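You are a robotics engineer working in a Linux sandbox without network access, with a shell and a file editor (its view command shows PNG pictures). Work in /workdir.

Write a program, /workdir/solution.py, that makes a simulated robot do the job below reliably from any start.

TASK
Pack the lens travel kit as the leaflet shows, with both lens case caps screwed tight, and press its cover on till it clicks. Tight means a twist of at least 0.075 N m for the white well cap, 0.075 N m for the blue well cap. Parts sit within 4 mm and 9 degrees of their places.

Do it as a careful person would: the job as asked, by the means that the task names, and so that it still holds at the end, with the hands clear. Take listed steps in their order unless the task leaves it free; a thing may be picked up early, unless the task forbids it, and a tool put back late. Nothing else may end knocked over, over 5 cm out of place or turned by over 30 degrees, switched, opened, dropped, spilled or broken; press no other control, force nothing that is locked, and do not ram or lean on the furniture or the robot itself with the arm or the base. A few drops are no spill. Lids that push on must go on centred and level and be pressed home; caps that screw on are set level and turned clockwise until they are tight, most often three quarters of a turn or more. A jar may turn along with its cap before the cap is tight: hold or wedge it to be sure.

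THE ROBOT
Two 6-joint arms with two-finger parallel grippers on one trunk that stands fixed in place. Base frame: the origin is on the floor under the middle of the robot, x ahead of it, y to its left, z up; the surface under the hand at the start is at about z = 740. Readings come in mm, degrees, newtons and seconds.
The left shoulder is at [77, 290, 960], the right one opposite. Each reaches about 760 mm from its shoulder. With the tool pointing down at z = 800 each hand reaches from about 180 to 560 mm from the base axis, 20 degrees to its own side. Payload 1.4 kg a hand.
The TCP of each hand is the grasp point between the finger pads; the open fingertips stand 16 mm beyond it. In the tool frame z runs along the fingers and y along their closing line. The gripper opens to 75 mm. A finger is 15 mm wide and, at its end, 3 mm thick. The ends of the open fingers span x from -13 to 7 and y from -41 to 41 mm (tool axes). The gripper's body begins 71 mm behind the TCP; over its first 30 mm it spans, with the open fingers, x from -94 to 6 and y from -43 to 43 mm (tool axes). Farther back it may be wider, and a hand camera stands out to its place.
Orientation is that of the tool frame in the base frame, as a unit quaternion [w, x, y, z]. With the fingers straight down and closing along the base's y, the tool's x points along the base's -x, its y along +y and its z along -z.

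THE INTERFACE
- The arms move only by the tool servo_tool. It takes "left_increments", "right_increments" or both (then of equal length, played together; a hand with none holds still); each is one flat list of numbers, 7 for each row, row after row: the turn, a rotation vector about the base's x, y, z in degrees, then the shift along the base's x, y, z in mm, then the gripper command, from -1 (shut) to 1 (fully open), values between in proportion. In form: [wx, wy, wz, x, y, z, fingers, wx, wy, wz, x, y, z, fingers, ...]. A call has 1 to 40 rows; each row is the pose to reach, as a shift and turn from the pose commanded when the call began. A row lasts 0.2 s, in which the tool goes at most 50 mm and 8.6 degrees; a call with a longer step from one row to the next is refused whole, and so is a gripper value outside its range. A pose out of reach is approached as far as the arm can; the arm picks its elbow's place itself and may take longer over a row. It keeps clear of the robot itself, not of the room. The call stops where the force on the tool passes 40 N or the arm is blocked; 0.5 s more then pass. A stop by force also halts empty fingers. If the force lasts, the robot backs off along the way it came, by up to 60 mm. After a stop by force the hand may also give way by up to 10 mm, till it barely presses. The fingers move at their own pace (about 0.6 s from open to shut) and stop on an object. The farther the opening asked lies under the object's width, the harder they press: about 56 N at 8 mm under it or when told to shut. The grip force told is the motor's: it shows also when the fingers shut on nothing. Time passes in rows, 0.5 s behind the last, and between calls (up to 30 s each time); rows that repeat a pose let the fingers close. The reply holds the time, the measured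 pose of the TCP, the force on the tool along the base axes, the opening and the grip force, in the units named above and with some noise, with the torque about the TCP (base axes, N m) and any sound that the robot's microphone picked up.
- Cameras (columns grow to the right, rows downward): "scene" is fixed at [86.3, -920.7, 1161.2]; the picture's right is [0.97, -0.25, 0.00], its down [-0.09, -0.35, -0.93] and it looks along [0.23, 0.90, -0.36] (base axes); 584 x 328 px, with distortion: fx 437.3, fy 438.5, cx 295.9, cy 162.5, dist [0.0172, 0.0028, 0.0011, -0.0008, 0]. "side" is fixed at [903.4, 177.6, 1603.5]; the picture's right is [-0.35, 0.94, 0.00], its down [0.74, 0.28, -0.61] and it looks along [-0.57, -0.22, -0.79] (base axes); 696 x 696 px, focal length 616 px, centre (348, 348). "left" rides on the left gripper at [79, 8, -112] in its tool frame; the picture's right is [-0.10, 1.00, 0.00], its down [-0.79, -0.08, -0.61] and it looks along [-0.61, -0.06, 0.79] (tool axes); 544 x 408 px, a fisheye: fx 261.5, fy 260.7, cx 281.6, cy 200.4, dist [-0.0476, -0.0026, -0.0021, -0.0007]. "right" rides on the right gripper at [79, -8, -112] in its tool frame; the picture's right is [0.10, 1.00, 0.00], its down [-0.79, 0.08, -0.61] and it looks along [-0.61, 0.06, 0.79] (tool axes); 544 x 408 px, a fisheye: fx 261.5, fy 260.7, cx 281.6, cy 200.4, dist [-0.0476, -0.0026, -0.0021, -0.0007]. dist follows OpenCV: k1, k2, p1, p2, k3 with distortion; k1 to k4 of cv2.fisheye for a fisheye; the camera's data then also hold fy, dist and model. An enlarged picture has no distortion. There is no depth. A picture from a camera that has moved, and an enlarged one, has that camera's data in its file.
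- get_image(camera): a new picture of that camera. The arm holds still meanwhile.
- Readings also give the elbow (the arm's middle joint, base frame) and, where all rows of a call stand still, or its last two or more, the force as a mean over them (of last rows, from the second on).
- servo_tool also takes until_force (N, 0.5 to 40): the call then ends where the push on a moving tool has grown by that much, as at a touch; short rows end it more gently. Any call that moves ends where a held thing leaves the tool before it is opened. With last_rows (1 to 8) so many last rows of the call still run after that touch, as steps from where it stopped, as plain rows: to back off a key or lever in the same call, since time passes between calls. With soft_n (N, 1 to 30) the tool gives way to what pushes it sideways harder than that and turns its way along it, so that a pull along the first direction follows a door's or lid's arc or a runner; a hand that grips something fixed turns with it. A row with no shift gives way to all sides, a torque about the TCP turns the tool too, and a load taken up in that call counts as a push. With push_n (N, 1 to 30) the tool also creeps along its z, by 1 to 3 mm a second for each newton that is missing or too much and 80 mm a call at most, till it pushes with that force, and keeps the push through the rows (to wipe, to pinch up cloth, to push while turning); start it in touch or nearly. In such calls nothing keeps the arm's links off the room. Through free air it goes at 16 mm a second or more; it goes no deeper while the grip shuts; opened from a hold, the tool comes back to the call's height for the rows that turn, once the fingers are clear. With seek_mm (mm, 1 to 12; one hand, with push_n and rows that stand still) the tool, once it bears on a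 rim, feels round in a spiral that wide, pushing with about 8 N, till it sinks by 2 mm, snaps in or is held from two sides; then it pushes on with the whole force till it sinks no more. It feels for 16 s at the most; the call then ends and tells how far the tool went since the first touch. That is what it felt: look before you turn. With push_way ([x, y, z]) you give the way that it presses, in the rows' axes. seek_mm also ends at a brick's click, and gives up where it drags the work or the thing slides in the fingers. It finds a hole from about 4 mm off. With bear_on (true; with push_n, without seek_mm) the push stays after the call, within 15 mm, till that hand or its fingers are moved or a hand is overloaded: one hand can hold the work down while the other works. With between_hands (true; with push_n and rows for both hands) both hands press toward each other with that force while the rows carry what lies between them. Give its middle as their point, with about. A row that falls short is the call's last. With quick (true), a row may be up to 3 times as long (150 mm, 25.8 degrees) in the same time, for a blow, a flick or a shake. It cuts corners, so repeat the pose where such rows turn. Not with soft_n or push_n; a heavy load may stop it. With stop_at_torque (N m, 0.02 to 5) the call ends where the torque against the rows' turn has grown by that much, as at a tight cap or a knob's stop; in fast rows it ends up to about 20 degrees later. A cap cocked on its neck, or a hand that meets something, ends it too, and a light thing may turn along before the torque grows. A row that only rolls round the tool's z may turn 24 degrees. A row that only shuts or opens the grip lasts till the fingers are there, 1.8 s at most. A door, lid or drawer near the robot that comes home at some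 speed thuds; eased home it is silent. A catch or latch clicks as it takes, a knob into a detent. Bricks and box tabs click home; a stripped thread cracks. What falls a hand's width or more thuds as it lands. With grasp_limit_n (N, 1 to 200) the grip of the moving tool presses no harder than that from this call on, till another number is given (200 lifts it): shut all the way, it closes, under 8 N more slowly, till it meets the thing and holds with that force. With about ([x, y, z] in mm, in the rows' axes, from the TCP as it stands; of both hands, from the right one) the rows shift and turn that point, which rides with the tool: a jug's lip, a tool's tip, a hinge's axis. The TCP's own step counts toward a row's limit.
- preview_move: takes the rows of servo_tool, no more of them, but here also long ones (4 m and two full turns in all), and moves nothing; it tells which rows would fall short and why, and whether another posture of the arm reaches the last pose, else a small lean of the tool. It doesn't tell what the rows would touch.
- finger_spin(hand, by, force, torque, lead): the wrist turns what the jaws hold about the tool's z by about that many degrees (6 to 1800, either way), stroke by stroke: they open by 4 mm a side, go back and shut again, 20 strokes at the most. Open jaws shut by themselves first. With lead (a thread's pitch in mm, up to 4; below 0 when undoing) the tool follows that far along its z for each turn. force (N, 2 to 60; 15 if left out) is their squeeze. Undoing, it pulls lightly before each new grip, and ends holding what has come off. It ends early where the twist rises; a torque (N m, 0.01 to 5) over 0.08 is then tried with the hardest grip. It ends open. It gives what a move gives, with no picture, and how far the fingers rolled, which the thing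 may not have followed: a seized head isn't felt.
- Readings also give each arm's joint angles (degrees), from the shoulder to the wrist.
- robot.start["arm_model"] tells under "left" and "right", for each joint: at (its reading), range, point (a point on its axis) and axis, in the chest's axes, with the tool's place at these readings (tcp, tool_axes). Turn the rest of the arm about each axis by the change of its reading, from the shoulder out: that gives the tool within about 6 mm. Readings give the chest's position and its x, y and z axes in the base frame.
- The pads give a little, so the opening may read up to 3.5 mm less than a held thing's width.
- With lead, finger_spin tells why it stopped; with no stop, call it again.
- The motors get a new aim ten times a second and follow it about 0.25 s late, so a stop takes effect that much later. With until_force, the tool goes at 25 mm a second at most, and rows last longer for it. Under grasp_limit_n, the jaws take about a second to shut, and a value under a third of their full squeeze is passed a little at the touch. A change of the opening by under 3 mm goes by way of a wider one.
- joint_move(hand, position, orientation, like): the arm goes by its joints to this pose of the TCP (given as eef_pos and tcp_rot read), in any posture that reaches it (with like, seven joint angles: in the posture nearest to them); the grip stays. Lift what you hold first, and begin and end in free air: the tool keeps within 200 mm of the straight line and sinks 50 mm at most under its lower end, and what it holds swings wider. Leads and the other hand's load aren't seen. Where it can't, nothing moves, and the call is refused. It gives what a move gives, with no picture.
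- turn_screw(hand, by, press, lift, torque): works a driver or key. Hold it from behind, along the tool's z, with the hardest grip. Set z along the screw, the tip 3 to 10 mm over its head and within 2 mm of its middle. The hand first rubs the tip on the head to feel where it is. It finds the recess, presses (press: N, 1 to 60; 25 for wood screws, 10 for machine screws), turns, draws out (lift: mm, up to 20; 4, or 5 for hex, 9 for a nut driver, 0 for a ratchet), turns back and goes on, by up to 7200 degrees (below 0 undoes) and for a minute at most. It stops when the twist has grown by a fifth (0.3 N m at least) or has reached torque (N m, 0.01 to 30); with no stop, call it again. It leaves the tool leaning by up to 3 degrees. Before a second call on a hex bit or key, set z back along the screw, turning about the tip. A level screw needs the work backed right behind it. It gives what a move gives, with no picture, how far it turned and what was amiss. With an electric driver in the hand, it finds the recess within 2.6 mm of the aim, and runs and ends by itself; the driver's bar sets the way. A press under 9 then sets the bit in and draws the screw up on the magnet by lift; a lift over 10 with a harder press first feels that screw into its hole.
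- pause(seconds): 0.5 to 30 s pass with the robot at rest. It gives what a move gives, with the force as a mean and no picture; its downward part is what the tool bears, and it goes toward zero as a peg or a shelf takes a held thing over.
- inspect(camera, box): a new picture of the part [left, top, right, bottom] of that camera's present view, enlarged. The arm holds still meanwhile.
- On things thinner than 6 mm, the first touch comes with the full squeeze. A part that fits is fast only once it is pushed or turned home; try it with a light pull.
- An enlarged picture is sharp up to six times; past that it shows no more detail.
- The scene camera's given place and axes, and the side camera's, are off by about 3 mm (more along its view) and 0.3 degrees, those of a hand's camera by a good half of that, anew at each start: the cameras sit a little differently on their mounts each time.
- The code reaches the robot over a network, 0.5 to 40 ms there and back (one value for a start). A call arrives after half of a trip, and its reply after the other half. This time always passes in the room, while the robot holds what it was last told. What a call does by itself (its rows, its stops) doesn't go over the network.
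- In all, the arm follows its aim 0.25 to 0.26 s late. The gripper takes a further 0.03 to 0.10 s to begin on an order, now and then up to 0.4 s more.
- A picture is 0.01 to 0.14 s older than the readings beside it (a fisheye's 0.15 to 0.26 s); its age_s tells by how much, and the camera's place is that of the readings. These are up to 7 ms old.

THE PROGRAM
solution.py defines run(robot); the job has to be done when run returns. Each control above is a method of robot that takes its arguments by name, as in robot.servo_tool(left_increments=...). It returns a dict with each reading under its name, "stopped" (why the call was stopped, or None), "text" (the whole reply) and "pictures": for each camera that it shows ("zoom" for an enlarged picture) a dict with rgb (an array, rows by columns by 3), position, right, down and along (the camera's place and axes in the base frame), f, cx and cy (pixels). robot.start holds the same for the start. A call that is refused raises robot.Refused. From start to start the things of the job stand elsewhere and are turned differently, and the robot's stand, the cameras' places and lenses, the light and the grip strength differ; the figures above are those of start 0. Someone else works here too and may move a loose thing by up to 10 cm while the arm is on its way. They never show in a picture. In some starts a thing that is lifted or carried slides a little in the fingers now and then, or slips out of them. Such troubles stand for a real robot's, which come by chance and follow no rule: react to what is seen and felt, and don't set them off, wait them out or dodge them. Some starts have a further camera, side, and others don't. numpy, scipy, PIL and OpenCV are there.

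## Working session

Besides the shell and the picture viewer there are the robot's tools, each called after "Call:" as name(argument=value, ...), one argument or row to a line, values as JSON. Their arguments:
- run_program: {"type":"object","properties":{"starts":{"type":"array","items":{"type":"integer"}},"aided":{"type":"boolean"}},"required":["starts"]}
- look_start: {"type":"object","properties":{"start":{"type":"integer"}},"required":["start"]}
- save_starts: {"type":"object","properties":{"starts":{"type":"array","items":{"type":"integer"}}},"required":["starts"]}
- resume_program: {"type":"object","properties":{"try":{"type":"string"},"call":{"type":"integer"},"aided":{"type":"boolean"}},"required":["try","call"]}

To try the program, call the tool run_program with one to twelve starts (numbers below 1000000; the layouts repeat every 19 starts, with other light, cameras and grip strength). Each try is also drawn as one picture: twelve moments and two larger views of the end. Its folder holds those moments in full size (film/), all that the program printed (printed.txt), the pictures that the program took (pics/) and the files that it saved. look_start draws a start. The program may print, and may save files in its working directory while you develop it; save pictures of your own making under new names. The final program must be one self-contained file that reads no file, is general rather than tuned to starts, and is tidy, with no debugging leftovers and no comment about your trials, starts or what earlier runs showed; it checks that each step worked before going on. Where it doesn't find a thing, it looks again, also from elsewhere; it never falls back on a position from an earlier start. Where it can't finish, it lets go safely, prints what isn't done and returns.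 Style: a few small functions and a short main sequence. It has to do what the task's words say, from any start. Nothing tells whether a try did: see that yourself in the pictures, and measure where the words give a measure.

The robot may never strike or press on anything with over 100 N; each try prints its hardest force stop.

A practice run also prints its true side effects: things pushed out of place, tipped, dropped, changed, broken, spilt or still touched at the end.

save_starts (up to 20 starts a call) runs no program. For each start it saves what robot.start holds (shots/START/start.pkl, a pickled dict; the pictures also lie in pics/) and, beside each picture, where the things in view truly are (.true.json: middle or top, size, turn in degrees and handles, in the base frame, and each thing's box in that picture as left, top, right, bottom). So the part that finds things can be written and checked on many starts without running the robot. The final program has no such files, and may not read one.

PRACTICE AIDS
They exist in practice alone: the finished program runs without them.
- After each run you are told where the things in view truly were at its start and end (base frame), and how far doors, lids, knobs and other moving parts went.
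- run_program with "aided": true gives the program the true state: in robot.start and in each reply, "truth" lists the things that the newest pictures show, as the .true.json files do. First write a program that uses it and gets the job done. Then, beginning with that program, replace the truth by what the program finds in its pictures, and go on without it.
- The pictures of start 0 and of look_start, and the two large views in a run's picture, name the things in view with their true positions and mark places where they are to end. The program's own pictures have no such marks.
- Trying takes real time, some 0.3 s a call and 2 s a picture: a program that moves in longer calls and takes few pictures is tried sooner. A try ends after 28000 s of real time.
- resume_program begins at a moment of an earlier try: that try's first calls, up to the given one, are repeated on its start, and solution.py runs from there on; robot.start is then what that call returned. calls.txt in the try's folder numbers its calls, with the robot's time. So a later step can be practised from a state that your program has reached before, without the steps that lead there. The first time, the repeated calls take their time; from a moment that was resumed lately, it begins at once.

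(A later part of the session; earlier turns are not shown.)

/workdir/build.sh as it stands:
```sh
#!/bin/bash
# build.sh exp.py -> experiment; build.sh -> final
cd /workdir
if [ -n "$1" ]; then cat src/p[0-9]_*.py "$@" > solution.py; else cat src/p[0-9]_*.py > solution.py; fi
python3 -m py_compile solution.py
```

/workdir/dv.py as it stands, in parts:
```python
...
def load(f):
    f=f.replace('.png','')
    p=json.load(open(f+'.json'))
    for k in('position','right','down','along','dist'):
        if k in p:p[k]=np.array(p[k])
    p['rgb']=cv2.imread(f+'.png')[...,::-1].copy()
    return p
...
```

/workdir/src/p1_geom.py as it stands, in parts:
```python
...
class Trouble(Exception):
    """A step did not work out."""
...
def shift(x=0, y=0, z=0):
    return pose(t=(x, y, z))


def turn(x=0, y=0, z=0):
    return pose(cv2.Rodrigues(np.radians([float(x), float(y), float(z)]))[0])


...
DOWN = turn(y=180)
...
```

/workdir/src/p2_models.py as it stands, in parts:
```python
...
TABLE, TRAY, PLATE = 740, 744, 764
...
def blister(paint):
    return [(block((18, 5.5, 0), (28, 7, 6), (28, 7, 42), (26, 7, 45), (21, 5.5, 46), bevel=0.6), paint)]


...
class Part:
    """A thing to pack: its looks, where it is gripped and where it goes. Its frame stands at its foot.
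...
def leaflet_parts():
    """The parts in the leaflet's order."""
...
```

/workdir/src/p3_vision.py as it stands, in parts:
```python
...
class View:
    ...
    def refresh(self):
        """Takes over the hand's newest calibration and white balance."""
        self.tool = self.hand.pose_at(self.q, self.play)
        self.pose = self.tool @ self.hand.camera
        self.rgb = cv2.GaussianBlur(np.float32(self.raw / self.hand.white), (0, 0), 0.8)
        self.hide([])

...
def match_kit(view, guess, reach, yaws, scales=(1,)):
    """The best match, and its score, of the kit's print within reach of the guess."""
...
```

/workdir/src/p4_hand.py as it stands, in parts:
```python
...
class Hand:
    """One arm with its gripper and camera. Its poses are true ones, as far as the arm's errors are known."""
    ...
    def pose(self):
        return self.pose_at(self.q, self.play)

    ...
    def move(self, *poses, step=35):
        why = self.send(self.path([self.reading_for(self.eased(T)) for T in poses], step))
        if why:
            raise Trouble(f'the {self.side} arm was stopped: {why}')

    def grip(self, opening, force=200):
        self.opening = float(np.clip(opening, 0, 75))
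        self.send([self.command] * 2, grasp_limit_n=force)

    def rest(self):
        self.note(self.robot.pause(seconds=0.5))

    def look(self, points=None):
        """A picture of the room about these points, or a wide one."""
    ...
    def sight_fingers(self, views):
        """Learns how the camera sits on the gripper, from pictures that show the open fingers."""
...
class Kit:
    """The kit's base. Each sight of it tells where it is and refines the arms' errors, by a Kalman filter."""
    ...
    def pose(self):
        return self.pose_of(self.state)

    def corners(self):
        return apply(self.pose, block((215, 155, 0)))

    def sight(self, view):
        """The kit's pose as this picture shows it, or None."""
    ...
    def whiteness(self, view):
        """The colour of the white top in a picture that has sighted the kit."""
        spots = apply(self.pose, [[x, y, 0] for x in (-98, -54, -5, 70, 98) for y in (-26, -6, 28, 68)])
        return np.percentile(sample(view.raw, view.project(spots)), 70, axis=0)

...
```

View /workdir/tmp/lay.png

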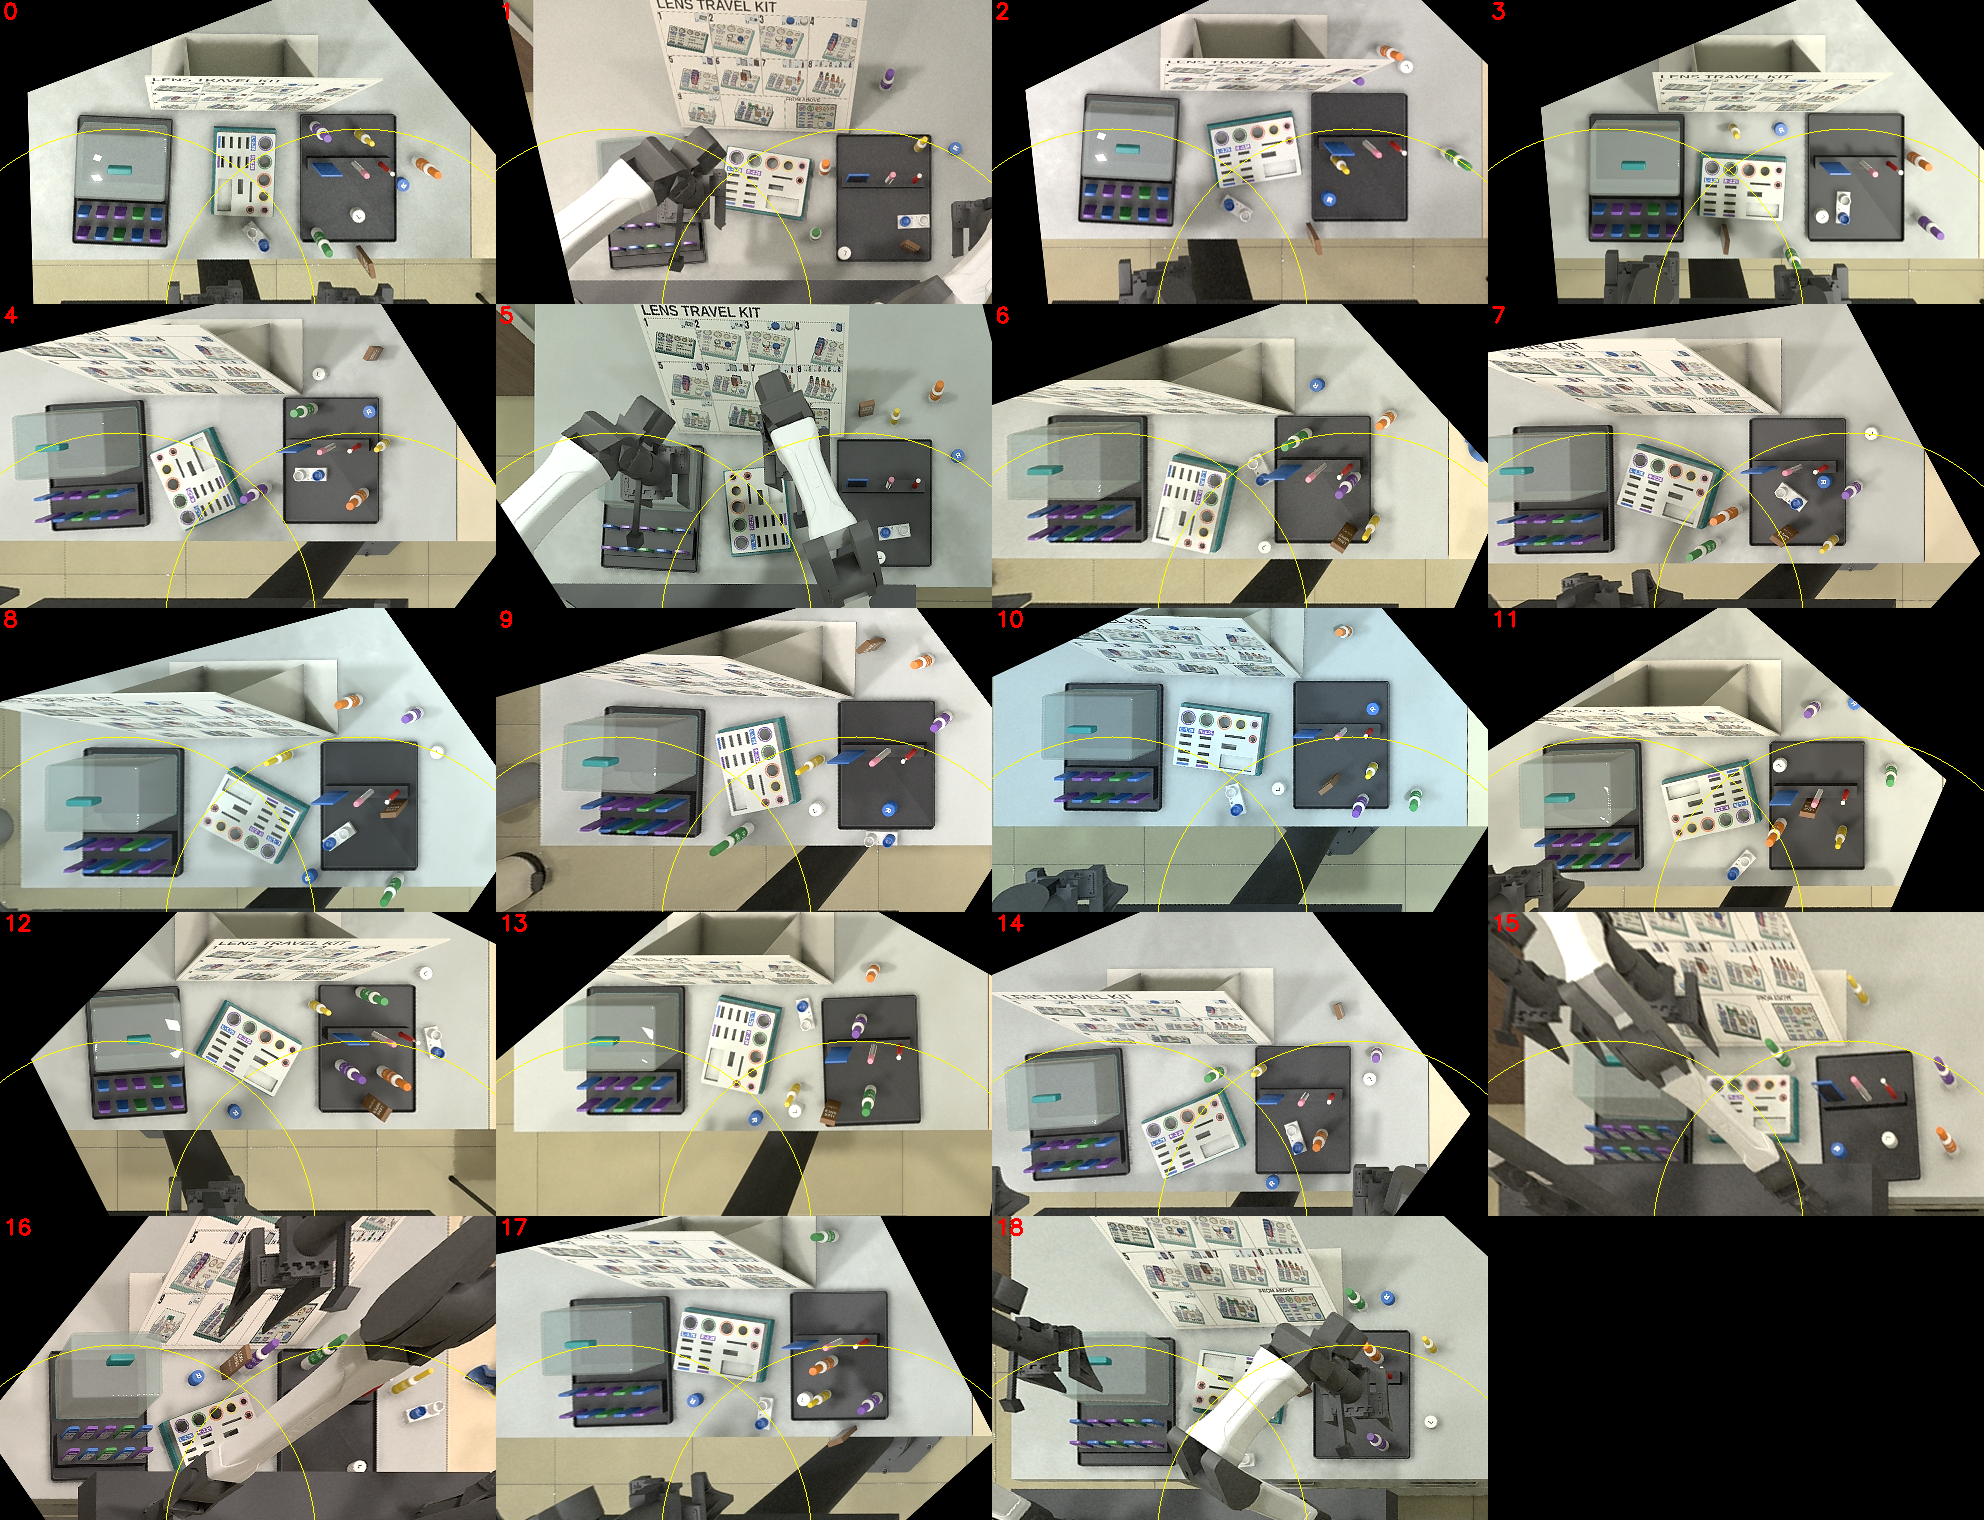

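```bash
cd /workdir && ls runs/013_start0/pics | head -8; ls runs/013_start0/pics | wc -l; head -8 runs/013_start0/calls.txt | cut -c1-150; python3 - <<'E'
import pickle
L=pickle.load(open('runs/013_start0/log.pkl','rb'))
print([i for i,l in enumerate(L) if l[0]=='inspect'][:10]); print(L[0][2].keys()); print(L[0][2]['text'])
E
du -sh runs/013_start0/pics; cat shots/0/pics/000_side.true.json | head -c 700
```

```text
000_left.json
000_left.png
000_right.json
000_right.png
000_scene.json
000_scene.png
000_side.json
000_side.png
52
1 3.4 s servo_tool
2 6.7 s servo_tool
3 9.5 s servo_tool
4 10.5 s pause
5 10.5 s inspect
6 10.6 s inspect
7 13.0 s servo_tool
8 14.0 s pause
[4, 5, 8, 9, 12, 13, 16, 17, 21, 22]
dict_keys(['stopped', 'text', 'time', 'left_eef_pos', 'left_tcp_rot', 'left_force', 'left_ft_torque', 'left_finger_gap', 'left_grasp_force', 'left_joint angles', 'left_elbow', 'right_eef_pos', 'right_tcp_rot', 'right_force', 'right_ft_torque', 'right_finger_gap', 'right_grasp_force', 'right_joint angles', 'right_elbow', "left joints allow a turn about the tool's z of", 'chest position', 'chest axes', 'truth', 'pictures'])
time: 3.4
left_eef_pos: [268.1, 397.3, 947.9]
left_tcp_rot: [-0.01, -0.001, 1.0, 0.001]
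left_force: [-1.7, -1.2, -0.8]
left_ft_torque: [0.02, 0.05, 0.03]
left_finger_gap: 75.0
left_grasp_force: 0.0
left_joint angles: [-20.8, 1.1, 0.0, 111.0, 68.9, 90.5, -20.7]
left_elbow: [83.1, 308.8, 1224.1]
right_eef_pos: [304.9, -137.2, 963.1]
right_tcp_rot: [0.0, 0.001, 1.0, 0.004]
right_force: [-0.2, -0.4, -0.2]
right_ft_torque: [0.03, -0.01, 0.03]
right_finger_gap: 75.0
right_grasp_force: 0.1
right_joint angles: [29.2, 12.8, 0.0, 94.1, 72.8, 89.6, 29.3]
right_elbow: [129.0, -262.1, 1216.9]
left joints allow a turn about the tool's z of: [100.0, -150.0]
chest position: [0.0, 0.1, 960.2]
chest axes: [[1.0, 0.0, 0.0], [0.0, 1.0, 0.0], [0.0, 0.0, 1.0]]
11M	runs/013_start0/pics
{"time_s": 0.0, "things": [{"name": "travel kit base", "centre": [443.0, -10.0, 752.0], "size": [216.0, 156.0, 24.0], "yaw": 178.0, "tilt": 0, "foot_top_z": [740.0, 764.0], "box": [266, 361, 409, 507]}, {"name": "blue lens blister", "centre": [361.0, 384.0, 769.0], "size": [28.0, 7.0, 46.0], "yaw": -93.0, "tilt": 0, "foot_top_z": [746.0, 792.0], "box": [591, 445, 618, 465]}, {"name": "purple lens blister", "centre": [359.0, 340.0, 769.0], "size": [28.0, 7.0, 46.0], "yaw": -93.0, "tilt": 0, "foot_top_z": [746.0, 792.0], "box": [562, 435, 587, 455]}, {"name": "purple lens blister", "centre": [357.0, 296.0, 769.0], "size": [28.0, 7.0, 46.0], "yaw": -93.0, "tilt": 0, "foot_top_z": [746.0, 792.0]
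```

```bash
cd /workdir && cat > src/p5_bench.py <<'E'


# ---------------------------------------------------------------- the bench

# Places to look from: x, y, z, and the tool's roll, outward lean and turn.
STATIONS = {'right': [(450, -250, 950, 0, 25, -10), (560, -380, 950, 0, 38, 10), (450, -480, 950, -10, 25, 40),
                      (270, -480, 950, 0, 0, -20), (270, -280, 950, 0, 5, 25), (290, -70, 950, 0, 0, -20),
                      (450, -50, 950, 10, 28, 20)],
            'left': [(420, 80, 950, -10, 25, -20), (520, 260, 950, 0, 30, 10), (440, 400, 950, 10, 20, -35),
                     (300, 400, 950, 0, 0, -20), (290, 140, 950, 0, 0, 25)]}
KIT_STATIONS = [(-90, 60, 900, 0, 0, -40), (-20, 20, 900, -12, 30, -80), (-30, 0, 885, 12, 20, 30), (-40, 20, 885, 0, 10, 85)]
CRUISE = 900


def station(hand, x, y, z, roll, outward, spin):
    bearing = math.degrees(math.atan2(y - hand.base[1], x - hand.base[0]))
    return shift(x, y, z) @ turn(z=bearing) @ turn(roll, -outward) @ turn(z=spin) @ DOWN


class Bench:
    """The two hands, and what they have seen on the table."""

    def __init__(self, robot):
        self.hands = [Hand(robot, 'right'), Hand(robot, 'left')]
        self.parts, self.spares, self.kit = leaflet_parts(), spare_parts(), None

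    def visit(self, hand, stations):
        for place in stations:
            hand.move(station(hand, *place))
            hand.rest()
            yield hand.look()

    def park(self, hand):
        """Takes a hand out of the way, to where its camera overlooks the kit."""
        x, y = self.kit.pose[:2, 3] if self.kit else (430, 30)
        bearing = math.degrees(math.atan2(-330 * hand.sign, x - 300))
        hand.fly(shift(300, y + 330 * hand.sign, CRUISE) @ turn(z=bearing) @ turn(y=-35) @ DOWN)

    def find_kit(self):
        self.park(self.hands[1])
        for view in self.visit(self.hands[0], [(420, -20, 950, 10, 25, 20), (350, 0, 960, 0, 15, 0), (450, 0, 970, 0, 35, 0)]):
            score, T = match_kit(view, shift(430, 30, PLATE), 200, range(0, 360, 5))
            if score > 0.4:
                return T
        raise Trouble("the kit's base is not in sight")

    def calibrate(self, hand):
        """Learns the errors of an arm and its camera by looking at the kit from several sides."""
        x, y = self.kit.pose[:2, 3]
        stations = [(x + dx, y + dy * hand.sign, *rest) for dx, dy, *rest in KIT_STATIONS]
        wide, close = zip(*((view, hand.look(self.kit.corners())) for view in self.visit(hand, stations)))
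        hand.sight_fingers(wide)
        for view in close:
            view.refresh()
            if self.kit.sight(view):
                hand.white = self.kit.whiteness(view)

    def survey(self):
        self.kit = Kit(self.hands, self.find_kit())
        views = []
        for hand in self.hands:
            self.calibrate(hand)
            views += self.visit(hand, STATIONS[hand.side])
            self.park(hand)
        for view in views:
            view.refresh()
        self.views = views
E
python3 - <<'E'
import re
s=open('/workdir/src/p4_hand.py').read()
s=s.replace('''    def grip(self''','''    def fly(self, T, height=900):
        """Goes up, across and down to T."""
        self.move(*(shift(z=max(0, height - end[2, 3])) @ end for end in (self.pose, T)), T, step=45)

    def grip(self''')
open('/workdir/src/p4_hand.py','w').write(s)
s=open('/workdir/src/p2_models.py').read()
s=s.rstrip()+'''


def spare_parts():
    """The things that stay in their rack."""
    return [Part('green blister', blister('green'), 'green', (0, 0, 43), (28, 7, 46), (0, 0, 0), [], racked=True)
            for _ in range(2)]


'''
open('/workdir/src/p2_models.py','w').write(s)
E
cat > rec.py <<'E'


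import pickle, traceback, time
np.set_printoptions(precision=2,suppress=True,linewidth=170)
class Rec:
    def __init__(s,robot):
        s.r=robot; s.start=robot.start; s.Refused=robot.Refused; s.n=0; s.files=0; s.log=[('start',{},s.pack(robot.start))]
    def pack(s,r):
        return {a:({c:{d:(cv2.imencode('.png',e)[1] if d=='rgb' else e) for d,e in p.items()} for c,p in b.items()} if a=='pictures' else b) for a,b in r.items()}
    def flush(s):
        pickle.dump(s.log,open('log%02d.pkl'%s.files,'wb')); s.files+=1; s.log=[]
    def __getattr__(s,name):
        def call(**k):
            r=getattr(s.r,name)(**k); s.n+=1
            s.log.append((name,k,s.pack(r)))
            if len(s.log)>=100: s.flush()
            extra=[l for l in r['text'].split('\n') if not l.startswith(('time','left_','right_','chest','left joints allow','right joints allow'))]
            if extra and name not in('inspect','get_image'): print('   TEXT',s.n,name,extra)
            return r
        return call
_run=run
def run(robot):
    global REC
    REC=robot=Rec(robot);t0=time.time();err=''
    try: _run(robot)
    except Exception: err=traceback.format_exc()[-700:]
    robot.flush()
    print(err+'\n'*3000+'calls %d real %.0f cpu %.0f'%(robot.n,time.time()-t0,time.process_time()),err[-80:])
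E
cat > e8.py <<'E'
def run(robot):
    Bench(robot).survey()
E
./build.sh e8.py rec.py
```

```text
(no output)
```

Call:
run_program(
  starts=[17],
  aided=true,
)

```text
start 17: the program ran to its end; ended at 89 s after 74 calls; force stops 0; side effects: none; picture: runs/014_start17/film.png
truly, at the start (base frame, mm): travel kit base middle [550.0, 24.0, 752.0], turned -99.0 degrees; blue lens blister middle [444.0, 369.0, 769.0], turned -88.0 degrees; purple lens blister middle [445.0, 325.0, 769.0], turned -88.0 degrees; purple lens blister middle [447.0, 281.0, 769.0], turned -88.0 degrees; blue lens blister middle [449.0, 194.0, 769.0], turned -88.0 degrees; purple lens blister middle [392.0, 368.0, 769.0], turned -88.0 degrees; blue lens blister middle [393.0, 324.0, 769.0], turned -88.0 degrees; blue lens blister middle [396.0, 236.0, 769.0], turned -88.0 degrees; purple lens blister middle [397.0, 192.0, 769.0], turned -88.0 degrees; sealed solution bottle middle [417.0, -353.0, 779.0], turned 167.0 degrees; sealed saline bottle middle [821.0, -241.0, 775.0], turned 106.0 degrees; sealed cleaner bottle middle [509.0, -242.0, 779.0], turned 118.0 degrees; sealed drops bottle middle [425.0, -227.0, 774.0], turned -21.0 degrees; tweezers tube middle [562.0, -269.0, 779.0], turned -90.0 degrees; lens wand middle [562.0, -334.0, 774.0], turned -90.0 degrees; pocket mirror middle [561.0, -189.0, 778.0], turned -90.0 degrees
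truly, at the end (base frame, mm): travel kit base middle [550.0, 24.0, 752.0], turned -99.0 degrees; blue lens blister middle [444.0, 369.0, 769.0], turned -88.0 degrees; purple lens blister middle [445.0, 325.0, 769.0], turned -88.0 degrees; purple lens blister middle [447.0, 281.0, 769.0], turned -88.0 degrees; blue lens blister middle [449.0, 194.0, 769.0], turned -88.0 degrees; purple lens blister middle [392.0, 368.0, 769.0], turned -88.0 degrees; blue lens blister middle [393.0, 324.0, 769.0], turned -88.0 degrees; blue lens blister middle [396.0, 236.0, 769.0], turned -88.0 degrees; purple lens blister middle [397.0, 192.0, 769.0], turned -88.0 degrees; sealed solution bottle middle [417.0, -353.0, 779.0], turned 167.0 degrees; sealed saline bottle middle [821.0, -241.0, 775.0], turned 106.0 degrees; sealed cleaner bottle middle [509.0, -242.0, 779.0], turned 118.0 degrees; sealed drops bottle middle [425.0, -227.0, 774.0], turned -21.0 degrees; tweezers tube middle [562.0, -269.0, 779.0], turned -90.0 degrees; lens wand middle [562.0, -334.0, 774.0], turned -90.0 degrees; pocket mirror middle [561.0, -189.0, 778.0], turned -90.0 degrees



















































































































































































































































































































































































































































































































































































































































































































































































































































































































































































































































































































































































































































































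























































































































































































































































































































































































































































































































































































































































































































































































































































































































































































































































































































































































































































































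calls 74 real 134 cpu 2
```

Call:
run_program(
  starts=[0,1,3,6,7,8,10,12,15,18],
  aided=true,
)

```text
start 0: the program ran to its end; ended at 92 s after 74 calls; force stops 0; side effects: none; picture: runs/015_start0/film.png
truly, at the start (base frame, mm): travel kit base middle [443.0, -10.0, 752.0], turned 178.0 degrees; blue lens blister middle [361.0, 384.0, 769.0], turned -93.0 degrees; purple lens blister middle [359.0, 340.0, 769.0], turned -93.0 degrees; purple lens blister middle [357.0, 296.0, 769.0], turned -93.0 degrees; blue lens blister middle [353.0, 208.0, 769.0], turned -93.0 degrees; purple lens blister middle [309.0, 386.0, 769.0], turned -93.0 degrees; blue lens blister middle [307.0, 342.0, 769.0], turned -93.0 degrees; blue lens blister middle [303.0, 255.0, 769.0], turned -93.0 degrees; purple lens blister middle [301.0, 211.0, 769.0], turned -93.0 degrees; sealed solution bottle middle [553.0, -191.0, 779.0], turned 4.0 degrees; sealed saline bottle middle [286.0, -194.0, 779.0], turned -115.0 degrees; sealed cleaner bottle middle [465.0, -451.0, 775.0], turned 105.0 degrees; sealed drops bottle middle [536.0, -300.0, 774.0], turned -173.0 degrees; tweezers tube middle [465.0, -283.0, 779.0], turned -90.0 degrees; lens wand middle [465.0, -348.0, 774.0], turned -90.0 degrees; pocket mirror middle [465.0, -203.0, 778.0], turned -90.0 degrees
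truly, at the end (base frame, mm): travel kit base middle [443.0, -10.0, 752.0], turned 178.0 degrees; blue lens blister middle [361.0, 384.0, 769.0], turned -93.0 degrees; purple lens blister middle [359.0, 340.0, 769.0], turned -93.0 degrees; purple lens blister middle [357.0, 296.0, 769.0], turned -93.0 degrees; blue lens blister middle [353.0, 208.0, 769.0], turned -93.0 degrees; purple lens blister middle [309.0, 386.0, 769.0], turned -93.0 degrees; blue lens blister middle [307.0, 342.0, 769.0], turned -93.0 degrees; blue lens blister middle [303.0, 255.0, 769.0], turned -93.0 degrees; purple lens blister middle [301.0, 211.0, 769.0], turned -93.0 degrees; sealed solution bottle middle [553.0, -191.0, 779.0], turned 4.0 degrees; sealed saline bottle middle [286.0, -194.0, 779.0], turned -115.0 degrees; sealed cleaner bottle middle [465.0, -451.0, 775.0], turned 105.0 degrees; sealed drops bottle middle [536.0, -300.0, 774.0], turned -173.0 degrees; tweezers tube middle [465.0, -283.0, 779.0], turned -90.0 degrees; lens wand middle [465.0, -348.0, 774.0], turned -90.0 degrees; pocket mirror middle [465.0, -203.0, 778.0], turned -90.0 degrees


















































































































































































































































































































































































































































































































































































































































































































































































































































































































































































































































































































































































































































































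
























































































































































































































































































































































































































































































































































































































































































































































































































































































































































































































































































































































































































































































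calls 74 real 151 cpu 3

start 1: the program ran to its end; ended at 0 s after 1 calls; force stops 0; side effects: none; picture: runs/015_start1/film.png
truly, at the start (base frame, mm): travel kit base middle [412.0, -75.0, 752.0], turned -99.0 degrees; blue lens blister middle [295.0, 288.0, 769.0], turned -86.0 degrees; purple lens blister middle [298.0, 245.0, 769.0], turned -86.0 degrees; purple lens blister middle [302.0, 201.0, 769.0], turned -86.0 degrees; blue lens blister middle [308.0, 113.0, 769.0], turned -86.0 degrees; purple lens blister middle [243.0, 285.0, 769.0], turned -86.0 degrees; blue lens blister middle [246.0, 241.0, 769.0], turned -86.0 degrees; blue lens blister middle [253.0, 153.0, 769.0], turned -86.0 degrees; purple lens blister middle [256.0, 109.0, 769.0], turned -86.0 degrees; sealed solution bottle middle [659.0, -378.0, 775.0], turned 111.0 degrees; sealed saline bottle middle [281.0, -201.0, 775.0], turned -108.0 degrees; sealed cleaner bottle middle [444.0, -224.0, 775.0], turned -88.0 degrees; sealed drops bottle middle [502.0, -461.0, 774.0], turned -81.0 degrees; tweezers tube middle [415.0, -383.0, 779.0], turned -90.0 degrees; lens wand middle [415.0, -448.0, 774.0], turned -90.0 degrees; pocket mirror middle [415.0, -303.0, 778.0], turned -90.0 degrees
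truly, at the end (base frame, mm): travel kit base middle [412.0, -75.0, 752.0], turned -99.0 degrees; blue lens blister middle [295.0, 288.0, 769.0], turned -86.0 degrees; purple lens blister middle [298.0, 245.0, 769.0], turned -86.0 degrees; purple lens blister middle [302.0, 201.0, 769.0], turned -86.0 degrees; blue lens blister middle [308.0, 113.0, 769.0], turned -86.0 degrees; purple lens blister middle [243.0, 285.0, 769.0], turned -86.0 degrees; blue lens blister middle [246.0, 241.0, 769.0], turned -86.0 degrees; blue lens blister middle [253.0, 153.0, 769.0], turned -86.0 degrees; purple lens blister middle [256.0, 109.0, 769.0], turned -86.0 degrees; sealed solution bottle middle [659.0, -378.0, 775.0], turned 111.0 degrees; sealed saline bottle middle [281.0, -201.0, 775.0], turned -108.0 degrees; sealed cleaner bottle middle [444.0, -224.0, 775.0], turned -88.0 degrees; sealed drops bottle middle [502.0, -461.0, 774.0], turned -81.0 degrees; tweezers tube middle [415.0, -383.0, 779.0], turned -90.0 degrees; lens wand middle [415.0, -448.0, 774.0], turned -90.0 degrees; pocket mirror middle [415.0, -303.0, 778.0], turned -90.0 degrees

















































































































































































































































































































































































































































































































































































































































































































































































































































































































































































































































































































































































































































































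












































































































































































































































































































































































































































































































































































































































































































































































































































































































































































































































































































































































































calls 0 real 0 cpu 1 efused(got["refused"])
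Refused: 1.0026666666666664 is not a number from -1 to 1

start 3: the program ran to its end; ended at 92 s after 74 calls; force stops 0; side effects: none; picture: runs/015_start3/film.png
truly, at the start (base frame, mm): travel kit base middle [404.0, -36.0, 752.0], turned -93.0 degrees; blue lens blister middle [362.0, 315.0, 769.0], turned -90.0 degrees; purple lens blister middle [361.0, 271.0, 769.0], turned -90.0 degrees; purple lens blister middle [361.0, 227.0, 769.0], turned -90.0 degrees; blue lens blister middle [361.0, 139.0, 769.0], turned -90.0 degrees; purple lens blister middle [310.0, 315.0, 769.0], turned -90.0 degrees; blue lens blister middle [309.0, 271.0, 769.0], turned -90.0 degrees; blue lens blister middle [309.0, 183.0, 769.0], turned -90.0 degrees; purple lens blister middle [309.0, 139.0, 769.0], turned -90.0 degrees; sealed solution bottle middle [320.0, -487.0, 775.0], turned -58.0 degrees; sealed saline bottle middle [240.0, -156.0, 775.0], turned 7.0 degrees; sealed cleaner bottle middle [480.0, -459.0, 775.0], turned -87.0 degrees; sealed drops bottle middle [548.0, -15.0, 770.0], turned 19.0 degrees; tweezers tube middle [465.0, -333.0, 779.0], turned -90.0 degrees; lens wand middle [465.0, -398.0, 774.0], turned -90.0 degrees; pocket mirror middle [465.0, -253.0, 778.0], turned -90.0 degrees
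truly, at the end (base frame, mm): travel kit base middle [404.0, -36.0, 752.0], turned -93.0 degrees; blue lens blister middle [362.0, 315.0, 769.0], turned -90.0 degrees; purple lens blister middle [361.0, 271.0, 769.0], turned -90.0 degrees; purple lens blister middle [361.0, 227.0, 769.0], turned -90.0 degrees; blue lens blister middle [361.0, 139.0, 769.0], turned -90.0 degrees; purple lens blister middle [310.0, 315.0, 769.0], turned -90.0 degrees; blue lens blister middle [309.0, 271.0, 769.0], turned -90.0 degrees; blue lens blister middle [309.0, 183.0, 769.0], turned -90.0 degrees; purple lens blister middle [309.0, 139.0, 769.0], turned -90.0 degrees; sealed solution bottle middle [320.0, -487.0, 775.0], turned -58.0 degrees; sealed saline bottle middle [240.0, -156.0, 775.0], turned 7.0 degrees; sealed cleaner bottle middle [480.0, -459.0, 775.0], turned -87.0 degrees; sealed drops bottle middle [548.0, -15.0, 770.0], turned 19.0 degrees; tweezers tube middle [465.0, -333.0, 779.0], turned -90.0 degrees; lens wand middle [465.0, -398.0, 774.0], turned -90.0 degrees; pocket mirror middle [465.0, -253.0, 778.0], turned -90.0 degrees






















































































































































































































































































































































































































































































































































































































































































































































































































































































































































































































































































































































































































































































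




















































































































































































































































































































































































































































































































































































































































































































































































































































































































































































































































































































































































































































































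calls 74 real 159 cpu 3

start 6: the program ran to its end; ended at 92 s after 74 calls; force stops 0; side effects: none; picture: runs/015_start6/film.png
truly, at the start (base frame, mm): travel kit base middle [365.0, 96.0, 752.0], turned 167.0 degrees; blue lens blister middle [363.0, 435.0, 769.0], turned -90.0 degrees; purple lens blister middle [363.0, 391.0, 769.0], turned -90.0 degrees; purple lens blister middle [363.0, 347.0, 769.0], turned -90.0 degrees; blue lens blister middle [363.0, 259.0, 769.0], turned -90.0 degrees; purple lens blister middle [311.0, 435.0, 769.0], turned -90.0 degrees; blue lens blister middle [311.0, 391.0, 769.0], turned -90.0 degrees; blue lens blister middle [311.0, 303.0, 769.0], turned -90.0 degrees; purple lens blister middle [311.0, 259.0, 769.0], turned -90.0 degrees; sealed solution bottle middle [432.0, -304.0, 779.0], turned 89.0 degrees; sealed saline bottle middle [540.0, -181.0, 779.0], turned -131.0 degrees; sealed cleaner bottle middle [586.0, -394.0, 775.0], turned -17.0 degrees; sealed drops bottle middle [322.0, -356.0, 770.0], turned 57.0 degrees; tweezers tube middle [465.0, -233.0, 779.0], turned -90.0 degrees; lens wand middle [465.0, -298.0, 774.0], turned -90.0 degrees; pocket mirror middle [465.0, -153.0, 778.0], turned -90.0 degrees
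truly, at the end (base frame, mm): travel kit base middle [365.0, 96.0, 752.0], turned 167.0 degrees; blue lens blister middle [363.0, 435.0, 769.0], turned -90.0 degrees; purple lens blister middle [363.0, 391.0, 769.0], turned -90.0 degrees; purple lens blister middle [363.0, 347.0, 769.0], turned -90.0 degrees; blue lens blister middle [363.0, 259.0, 769.0], turned -90.0 degrees; purple lens blister middle [311.0, 435.0, 769.0], turned -90.0 degrees; blue lens blister middle [311.0, 391.0, 769.0], turned -90.0 degrees; blue lens blister middle [311.0, 303.0, 769.0], turned -90.0 degrees; purple lens blister middle [311.0, 259.0, 769.0], turned -90.0 degrees; sealed solution bottle middle [432.0, -304.0, 779.0], turned 89.0 degrees; sealed saline bottle middle [540.0, -181.0, 779.0], turned -131.0 degrees; sealed cleaner bottle middle [586.0, -394.0, 775.0], turned -17.0 degrees; sealed drops bottle middle [322.0, -356.0, 770.0], turned 57.0 degrees; tweezers tube middle [465.0, -233.0, 779.0], turned -90.0 degrees; lens wand middle [465.0, -298.0, 774.0], turned -90.0 degrees; pocket mirror middle [465.0, -153.0, 778.0], turned -90.0 degrees




















































































































































































































































































































































































































































































































































































































































































































































































































































































































































































































































































































































































































































































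






































































































































































































































































































































































































































































































































































































































































































































































































































































































































































































































































































































































































calls 74 real 148 cpu 3 was stopped: {why}')
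<run_path>.Trouble: the left arm was stopped: out of reach

start 7: the program ran to its end; ended at 89 s after 74 calls; force stops 0; side effects: none; picture: runs/015_start7/film.png
truly, at the start (base frame, mm): travel kit base middle [414.0, 144.0, 752.0], turned -107.0 degrees; blue lens blister middle [343.0, 502.0, 769.0], turned -89.0 degrees; purple lens blister middle [343.0, 458.0, 769.0], turned -89.0 degrees; purple lens blister middle [344.0, 414.0, 769.0], turned -89.0 degrees; blue lens blister middle [346.0, 326.0, 769.0], turned -89.0 degrees; purple lens blister middle [291.0, 502.0, 769.0], turned -89.0 degrees; blue lens blister middle [291.0, 458.0, 769.0], turned -89.0 degrees; blue lens blister middle [293.0, 370.0, 769.0], turned -89.0 degrees; purple lens blister middle [294.0, 326.0, 769.0], turned -89.0 degrees; sealed solution bottle middle [413.0, -321.0, 775.0], turned 141.0 degrees; sealed saline bottle middle [270.0, 39.0, 775.0], turned 85.0 degrees; sealed cleaner bottle middle [352.0, -16.0, 775.0], turned 174.0 degrees; sealed drops bottle middle [281.0, -264.0, 774.0], turned -46.0 degrees; tweezers tube middle [465.0, -183.0, 779.0], turned -90.0 degrees; lens wand middle [465.0, -248.0, 774.0], turned -90.0 degrees; pocket mirror middle [465.0, -103.0, 778.0], turned -90.0 degrees
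truly, at the end (base frame, mm): travel kit base middle [414.0, 144.0, 752.0], turned -107.0 degrees; blue lens blister middle [343.0, 502.0, 769.0], turned -89.0 degrees; purple lens blister middle [343.0, 458.0, 769.0], turned -89.0 degrees; purple lens blister middle [344.0, 414.0, 769.0], turned -89.0 degrees; blue lens blister middle [346.0, 326.0, 769.0], turned -89.0 degrees; purple lens blister middle [291.0, 502.0, 769.0], turned -89.0 degrees; blue lens blister middle [291.0, 458.0, 769.0], turned -89.0 degrees; blue lens blister middle [293.0, 370.0, 769.0], turned -89.0 degrees; purple lens blister middle [294.0, 326.0, 769.0], turned -89.0 degrees; sealed solution bottle middle [413.0, -321.0, 775.0], turned 141.0 degrees; sealed saline bottle middle [270.0, 39.0, 775.0], turned 85.0 degrees; sealed cleaner bottle middle [352.0, -16.0, 775.0], turned 174.0 degrees; sealed drops bottle middle [281.0, -264.0, 774.0], turned -46.0 degrees; tweezers tube middle [465.0, -183.0, 779.0], turned -90.0 degrees; lens wand middle [465.0, -248.0, 774.0], turned -90.0 degrees; pocket mirror middle [465.0, -103.0, 778.0], turned -90.0 degrees





















































































































































































































































































































































































































































































































































































































































































































































































































































































































































































































































































































































































































































































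





































































































































































































































































































































































































































































































































































































































































































































































































































































































































































































































































































































































































calls 74 real 160 cpu 3 was stopped: {why}')
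<run_path>.Trouble: the left arm was stopped: out of reach

start 8: the program ran to its end; ended at 93 s after 74 calls; force stops 0; side effects: none; picture: runs/015_start8/film.png
truly, at the start (base frame, mm): travel kit base middle [353.0, -40.0, 752.0], turned 62.0 degrees; blue lens blister middle [300.0, 355.0, 769.0], turned -91.0 degrees; purple lens blister middle [300.0, 311.0, 769.0], turned -91.0 degrees; purple lens blister middle [299.0, 267.0, 769.0], turned -91.0 degrees; blue lens blister middle [299.0, 179.0, 769.0], turned -91.0 degrees; purple lens blister middle [248.0, 355.0, 769.0], turned -91.0 degrees; blue lens blister middle [248.0, 311.0, 769.0], turned -91.0 degrees; blue lens blister middle [247.0, 223.0, 769.0], turned -91.0 degrees; purple lens blister middle [247.0, 179.0, 769.0], turned -91.0 degrees; sealed solution bottle middle [606.0, -443.0, 775.0], turned -70.0 degrees; sealed saline bottle middle [189.0, -393.0, 775.0], turned -149.0 degrees; sealed cleaner bottle middle [639.0, -291.0, 775.0], turned 151.0 degrees; sealed drops bottle middle [503.0, -118.0, 770.0], turned 154.0 degrees; tweezers tube middle [415.0, -333.0, 779.0], turned -90.0 degrees; lens wand middle [415.0, -398.0, 774.0], turned -90.0 degrees; pocket mirror middle [415.0, -253.0, 778.0], turned -90.0 degrees
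truly, at the end (base frame, mm): travel kit base middle [353.0, -40.0, 752.0], turned 62.0 degrees; blue lens blister middle [300.0, 355.0, 769.0], turned -91.0 degrees; purple lens blister middle [300.0, 311.0, 769.0], turned -91.0 degrees; purple lens blister middle [299.0, 267.0, 769.0], turned -91.0 degrees; blue lens blister middle [299.0, 179.0, 769.0], turned -91.0 degrees; purple lens blister middle [248.0, 355.0, 769.0], turned -91.0 degrees; blue lens blister middle [248.0, 311.0, 769.0], turned -91.0 degrees; blue lens blister middle [247.0, 223.0, 769.0], turned -91.0 degrees; purple lens blister middle [247.0, 179.0, 769.0], turned -91.0 degrees; sealed solution bottle middle [606.0, -443.0, 775.0], turned -70.0 degrees; sealed saline bottle middle [189.0, -393.0, 775.0], turned -149.0 degrees; sealed cleaner bottle middle [639.0, -291.0, 775.0], turned 151.0 degrees; sealed drops bottle middle [503.0, -118.0, 770.0], turned 154.0 degrees; tweezers tube middle [415.0, -333.0, 779.0], turned -90.0 degrees; lens wand middle [415.0, -398.0, 774.0], turned -90.0 degrees; pocket mirror middle [415.0, -253.0, 778.0], turned -90.0 degrees


















































































































































































































































































































































































































































































































































































































































































































































































































































































































































































































































































































































































































































































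
























































































































































































































































































































































































































































































































































































































































































































































































































































































































































































































































































































































































































































































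calls 74 real 164 cpu 3

start 10: the program ran to its end; ended at 92 s after 74 calls; force stops 0; side effects: none; picture: runs/015_start10/film.png
truly, at the start (base frame, mm): travel kit base middle [540.0, 28.0, 752.0], turned -97.0 degrees; blue lens blister middle [459.0, 388.0, 769.0], turned -91.0 degrees; purple lens blister middle [458.0, 344.0, 769.0], turned -91.0 degrees; purple lens blister middle [458.0, 300.0, 769.0], turned -91.0 degrees; blue lens blister middle [457.0, 212.0, 769.0], turned -91.0 degrees; purple lens blister middle [407.0, 389.0, 769.0], turned -91.0 degrees; blue lens blister middle [406.0, 345.0, 769.0], turned -91.0 degrees; blue lens blister middle [405.0, 257.0, 769.0], turned -91.0 degrees; purple lens blister middle [405.0, 213.0, 769.0], turned -91.0 degrees; sealed solution bottle middle [388.0, -327.0, 779.0], turned -70.0 degrees; sealed saline bottle middle [400.0, -461.0, 775.0], turned 124.0 degrees; sealed cleaner bottle middle [810.0, -287.0, 775.0], turned 73.0 degrees; sealed drops bottle middle [470.0, -353.0, 774.0], turned 83.0 degrees; tweezers tube middle [565.0, -283.0, 779.0], turned -90.0 degrees; lens wand middle [565.0, -348.0, 774.0], turned -90.0 degrees; pocket mirror middle [565.0, -203.0, 778.0], turned -90.0 degrees
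truly, at the end (base frame, mm): travel kit base middle [540.0, 28.0, 752.0], turned -97.0 degrees; blue lens blister middle [459.0, 388.0, 769.0], turned -91.0 degrees; purple lens blister middle [458.0, 344.0, 769.0], turned -91.0 degrees; purple lens blister middle [458.0, 300.0, 769.0], turned -91.0 degrees; blue lens blister middle [457.0, 212.0, 769.0], turned -91.0 degrees; purple lens blister middle [407.0, 389.0, 769.0], turned -91.0 degrees; blue lens blister middle [406.0, 345.0, 769.0], turned -91.0 degrees; blue lens blister middle [405.0, 257.0, 769.0], turned -91.0 degrees; purple lens blister middle [405.0, 213.0, 769.0], turned -91.0 degrees; sealed solution bottle middle [388.0, -327.0, 779.0], turned -70.0 degrees; sealed saline bottle middle [400.0, -461.0, 775.0], turned 124.0 degrees; sealed cleaner bottle middle [810.0, -287.0, 775.0], turned 73.0 degrees; sealed drops bottle middle [470.0, -353.0, 774.0], turned 83.0 degrees; tweezers tube middle [565.0, -283.0, 779.0], turned -90.0 degrees; lens wand middle [565.0, -348.0, 774.0], turned -90.0 degrees; pocket mirror middle [565.0, -203.0, 778.0], turned -90.0 degrees





















































































































































































































































































































































































































































































































































































































































































































































































































































































































































































































































































































































































































































































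





















































































































































































































































































































































































































































































































































































































































































































































































































































































































































































































































































































































































































































































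calls 74 real 155 cpu 3

start 12: the program ran to its end; ended at 0 s after 1 calls; force stops 0; side effects: none; picture: runs/015_start12/film.png
truly, at the start (base frame, mm): travel kit base middle [526.0, -25.0, 752.0], turned -119.0 degrees; blue lens blister middle [449.0, 343.0, 769.0], turned -86.0 degrees; purple lens blister middle [451.0, 299.0, 769.0], turned -86.0 degrees; purple lens blister middle [454.0, 255.0, 769.0], turned -86.0 degrees; blue lens blister middle [460.0, 167.0, 769.0], turned -86.0 degrees; purple lens blister middle [397.0, 340.0, 769.0], turned -86.0 degrees; blue lens blister middle [400.0, 296.0, 769.0], turned -86.0 degrees; blue lens blister middle [405.0, 208.0, 769.0], turned -86.0 degrees; purple lens blister middle [408.0, 164.0, 769.0], turned -86.0 degrees; sealed solution bottle middle [483.0, -257.0, 779.0], turned 41.0 degrees; sealed saline bottle middle [666.0, -309.0, 779.0], turned -163.0 degrees; sealed cleaner bottle middle [467.0, -362.0, 779.0], turned 41.0 degrees; sealed drops bottle middle [635.0, -189.0, 770.0], turned -80.0 degrees; tweezers tube middle [565.0, -333.0, 779.0], turned -90.0 degrees; lens wand middle [565.0, -398.0, 774.0], turned -90.0 degrees; pocket mirror middle [565.0, -253.0, 778.0], turned -90.0 degrees
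truly, at the end (base frame, mm): travel kit base middle [526.0, -25.0, 752.0], turned -119.0 degrees; blue lens blister middle [449.0, 343.0, 769.0], turned -86.0 degrees; purple lens blister middle [451.0, 299.0, 769.0], turned -86.0 degrees; purple lens blister middle [454.0, 255.0, 769.0], turned -86.0 degrees; blue lens blister middle [460.0, 167.0, 769.0], turned -86.0 degrees; purple lens blister middle [397.0, 340.0, 769.0], turned -86.0 degrees; blue lens blister middle [400.0, 296.0, 769.0], turned -86.0 degrees; blue lens blister middle [405.0, 208.0, 769.0], turned -86.0 degrees; purple lens blister middle [408.0, 164.0, 769.0], turned -86.0 degrees; sealed solution bottle middle [483.0, -257.0, 779.0], turned 41.0 degrees; sealed saline bottle middle [666.0, -309.0, 779.0], turned -163.0 degrees; sealed cleaner bottle middle [467.0, -362.0, 779.0], turned 41.0 degrees; sealed drops bottle middle [635.0, -189.0, 770.0], turned -80.0 degrees; tweezers tube middle [565.0, -333.0, 779.0], turned -90.0 degrees; lens wand middle [565.0, -398.0, 774.0], turned -90.0 degrees; pocket mirror middle [565.0, -253.0, 778.0], turned -90.0 degrees


















































































































































































































































































































































































































































































































































































































































































































































































































































































































































































































































































































































































































































































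











































































































































































































































































































































































































































































































































































































































































































































































































































































































































































































































































































































































































calls 0 real 0 cpu 0 efused(got["refused"])
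Refused: 1.0026666666666664 is not a number from -1 to 1

start 15: the program ran to its end; ended at 93 s after 74 calls; force stops 0; side effects: none; picture: runs/015_start15/film.png
truly, at the start (base frame, mm): travel kit base middle [377.0, -69.0, 752.0], turned -90.0 degrees; blue lens blister middle [303.0, 295.0, 769.0], turned -91.0 degrees; purple lens blister middle [303.0, 251.0, 769.0], turned -91.0 degrees; purple lens blister middle [302.0, 207.0, 769.0], turned -91.0 degrees; blue lens blister middle [300.0, 119.0, 769.0], turned -91.0 degrees; purple lens blister middle [251.0, 296.0, 769.0], turned -91.0 degrees; blue lens blister middle [251.0, 252.0, 769.0], turned -91.0 degrees; blue lens blister middle [249.0, 164.0, 769.0], turned -91.0 degrees; purple lens blister middle [248.0, 120.0, 769.0], turned -91.0 degrees; sealed solution bottle middle [446.0, -560.0, 775.0], turned 126.0 degrees; sealed saline bottle middle [490.0, -155.0, 775.0], turned -105.0 degrees; sealed cleaner bottle middle [277.0, -565.0, 775.0], turned -166.0 degrees; sealed drops bottle middle [654.0, -344.0, 770.0], turned -50.0 degrees; tweezers tube middle [398.0, -361.0, 779.0], turned -86.0 degrees; lens wand middle [402.0, -426.0, 774.0], turned -86.0 degrees; pocket mirror middle [393.0, -281.0, 778.0], turned -86.0 degrees
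truly, at the end (base frame, mm): travel kit base middle [377.0, -69.0, 752.0], turned -90.0 degrees; blue lens blister middle [303.0, 295.0, 769.0], turned -91.0 degrees; purple lens blister middle [303.0, 251.0, 769.0], turned -91.0 degrees; purple lens blister middle [302.0, 207.0, 769.0], turned -91.0 degrees; blue lens blister middle [300.0, 119.0, 769.0], turned -91.0 degrees; purple lens blister middle [251.0, 296.0, 769.0], turned -91.0 degrees; blue lens blister middle [251.0, 252.0, 769.0], turned -91.0 degrees; blue lens blister middle [249.0, 164.0, 769.0], turned -91.0 degrees; purple lens blister middle [248.0, 120.0, 769.0], turned -91.0 degrees; sealed solution bottle middle [446.0, -560.0, 775.0], turned 126.0 degrees; sealed saline bottle middle [490.0, -155.0, 775.0], turned -105.0 degrees; sealed cleaner bottle middle [277.0, -565.0, 775.0], turned -166.0 degrees; sealed drops bottle middle [654.0, -344.0, 770.0], turned -50.0 degrees; tweezers tube middle [398.0, -361.0, 779.0], turned -86.0 degrees; lens wand middle [402.0, -426.0, 774.0], turned -86.0 degrees; pocket mirror middle [393.0, -281.0, 778.0], turned -86.0 degrees
















































































































































































































































































































































































































































































































































































































































































































































































































































































































































































































































































































































































































































































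


























































































































































































































































































































































































































































































































































































































































































































































































































































































































































































































































































































































































































































































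calls 74 real 154 cpu 3

start 18: the program ran to its end; ended at 93 s after 74 calls; force stops 0; side effects: none; picture: runs/015_start18/film.png
truly, at the start (base frame, mm): travel kit base middle [444.0, -22.0, 752.0], turned 82.0 degrees; blue lens blister middle [344.0, 353.0, 769.0], turned -90.0 degrees; purple lens blister middle [344.0, 309.0, 769.0], turned -90.0 degrees; purple lens blister middle [344.0, 265.0, 769.0], turned -90.0 degrees; blue lens blister middle [344.0, 177.0, 769.0], turned -90.0 degrees; purple lens blister middle [292.0, 353.0, 769.0], turned -90.0 degrees; blue lens blister middle [292.0, 309.0, 769.0], turned -90.0 degrees; blue lens blister middle [292.0, 221.0, 769.0], turned -90.0 degrees; purple lens blister middle [292.0, 177.0, 769.0], turned -90.0 degrees; sealed solution bottle middle [298.0, -376.0, 779.0], turned -168.0 degrees; sealed saline bottle middle [647.0, -322.0, 775.0], turned -53.0 degrees; sealed cleaner bottle middle [516.0, -363.0, 779.0], turned -76.0 degrees; sealed drops bottle middle [540.0, -499.0, 770.0], turned -69.0 degrees; tweezers tube middle [465.0, -333.0, 779.0], turned -90.0 degrees; lens wand middle [465.0, -398.0, 774.0], turned -90.0 degrees; pocket mirror middle [465.0, -253.0, 778.0], turned -90.0 degrees
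truly, at the end (base frame, mm): travel kit base middle [444.0, -22.0, 752.0], turned 82.0 degrees; blue lens blister middle [344.0, 353.0, 769.0], turned -90.0 degrees; purple lens blister middle [344.0, 309.0, 769.0], turned -90.0 degrees; purple lens blister middle [344.0, 265.0, 769.0], turned -90.0 degrees; blue lens blister middle [344.0, 177.0, 769.0], turned -90.0 degrees; purple lens blister middle [292.0, 353.0, 769.0], turned -90.0 degrees; blue lens blister middle [292.0, 309.0, 769.0], turned -90.0 degrees; blue lens blister middle [292.0, 221.0, 769.0], turned -90.0 degrees; purple lens blister middle [292.0, 177.0, 769.0], turned -90.0 degrees; sealed solution bottle middle [298.0, -376.0, 779.0], turned -168.0 degrees; sealed saline bottle middle [647.0, -322.0, 775.0], turned -53.0 degrees; sealed cleaner bottle middle [516.0, -363.0, 779.0], turned -76.0 degrees; sealed drops bottle middle [540.0, -499.0, 770.0], turned -69.0 degrees; tweezers tube middle [465.0, -333.0, 779.0], turned -90.0 degrees; lens wand middle [465.0, -398.0, 774.0], turned -90.0 degrees; pocket mirror middle [465.0, -253.0, 778.0], turned -90.0 degrees


















































































































































































































































































































































































































































































































































































































































































































































































































































































































































































































































































































































































































































































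
























































































































































































































































































































































































































































































































































































































































































































































































































































































































































































































































































































































































































































































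calls 74 real 155 cpu 3
```

```bash
cd /workdir; ls -la runs/014_start17
```

```text
total 14576
drwxr-xr-x  4 agent agent     4096 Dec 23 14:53 .
drwxr-xr-x 33 agent agent     4096 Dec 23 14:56 ..
-rw-r--r--  1 agent agent     1349 Jan  1  1970 calls.txt
drwxr-xr-x  2 agent agent     4096 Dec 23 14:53 film
-rw-r--r--  1 agent agent  1229476 Jan  1  1970 film.png
-rw-r--r--  1 agent agent 13630348 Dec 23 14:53 log00.pkl
drwxr-xr-x  2 agent agent     4096 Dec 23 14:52 pics
-rw-r--r--  1 agent agent     3025 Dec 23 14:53 printed.txt
-rw-r--r--  1 agent agent    34453 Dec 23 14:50 solution.py
```

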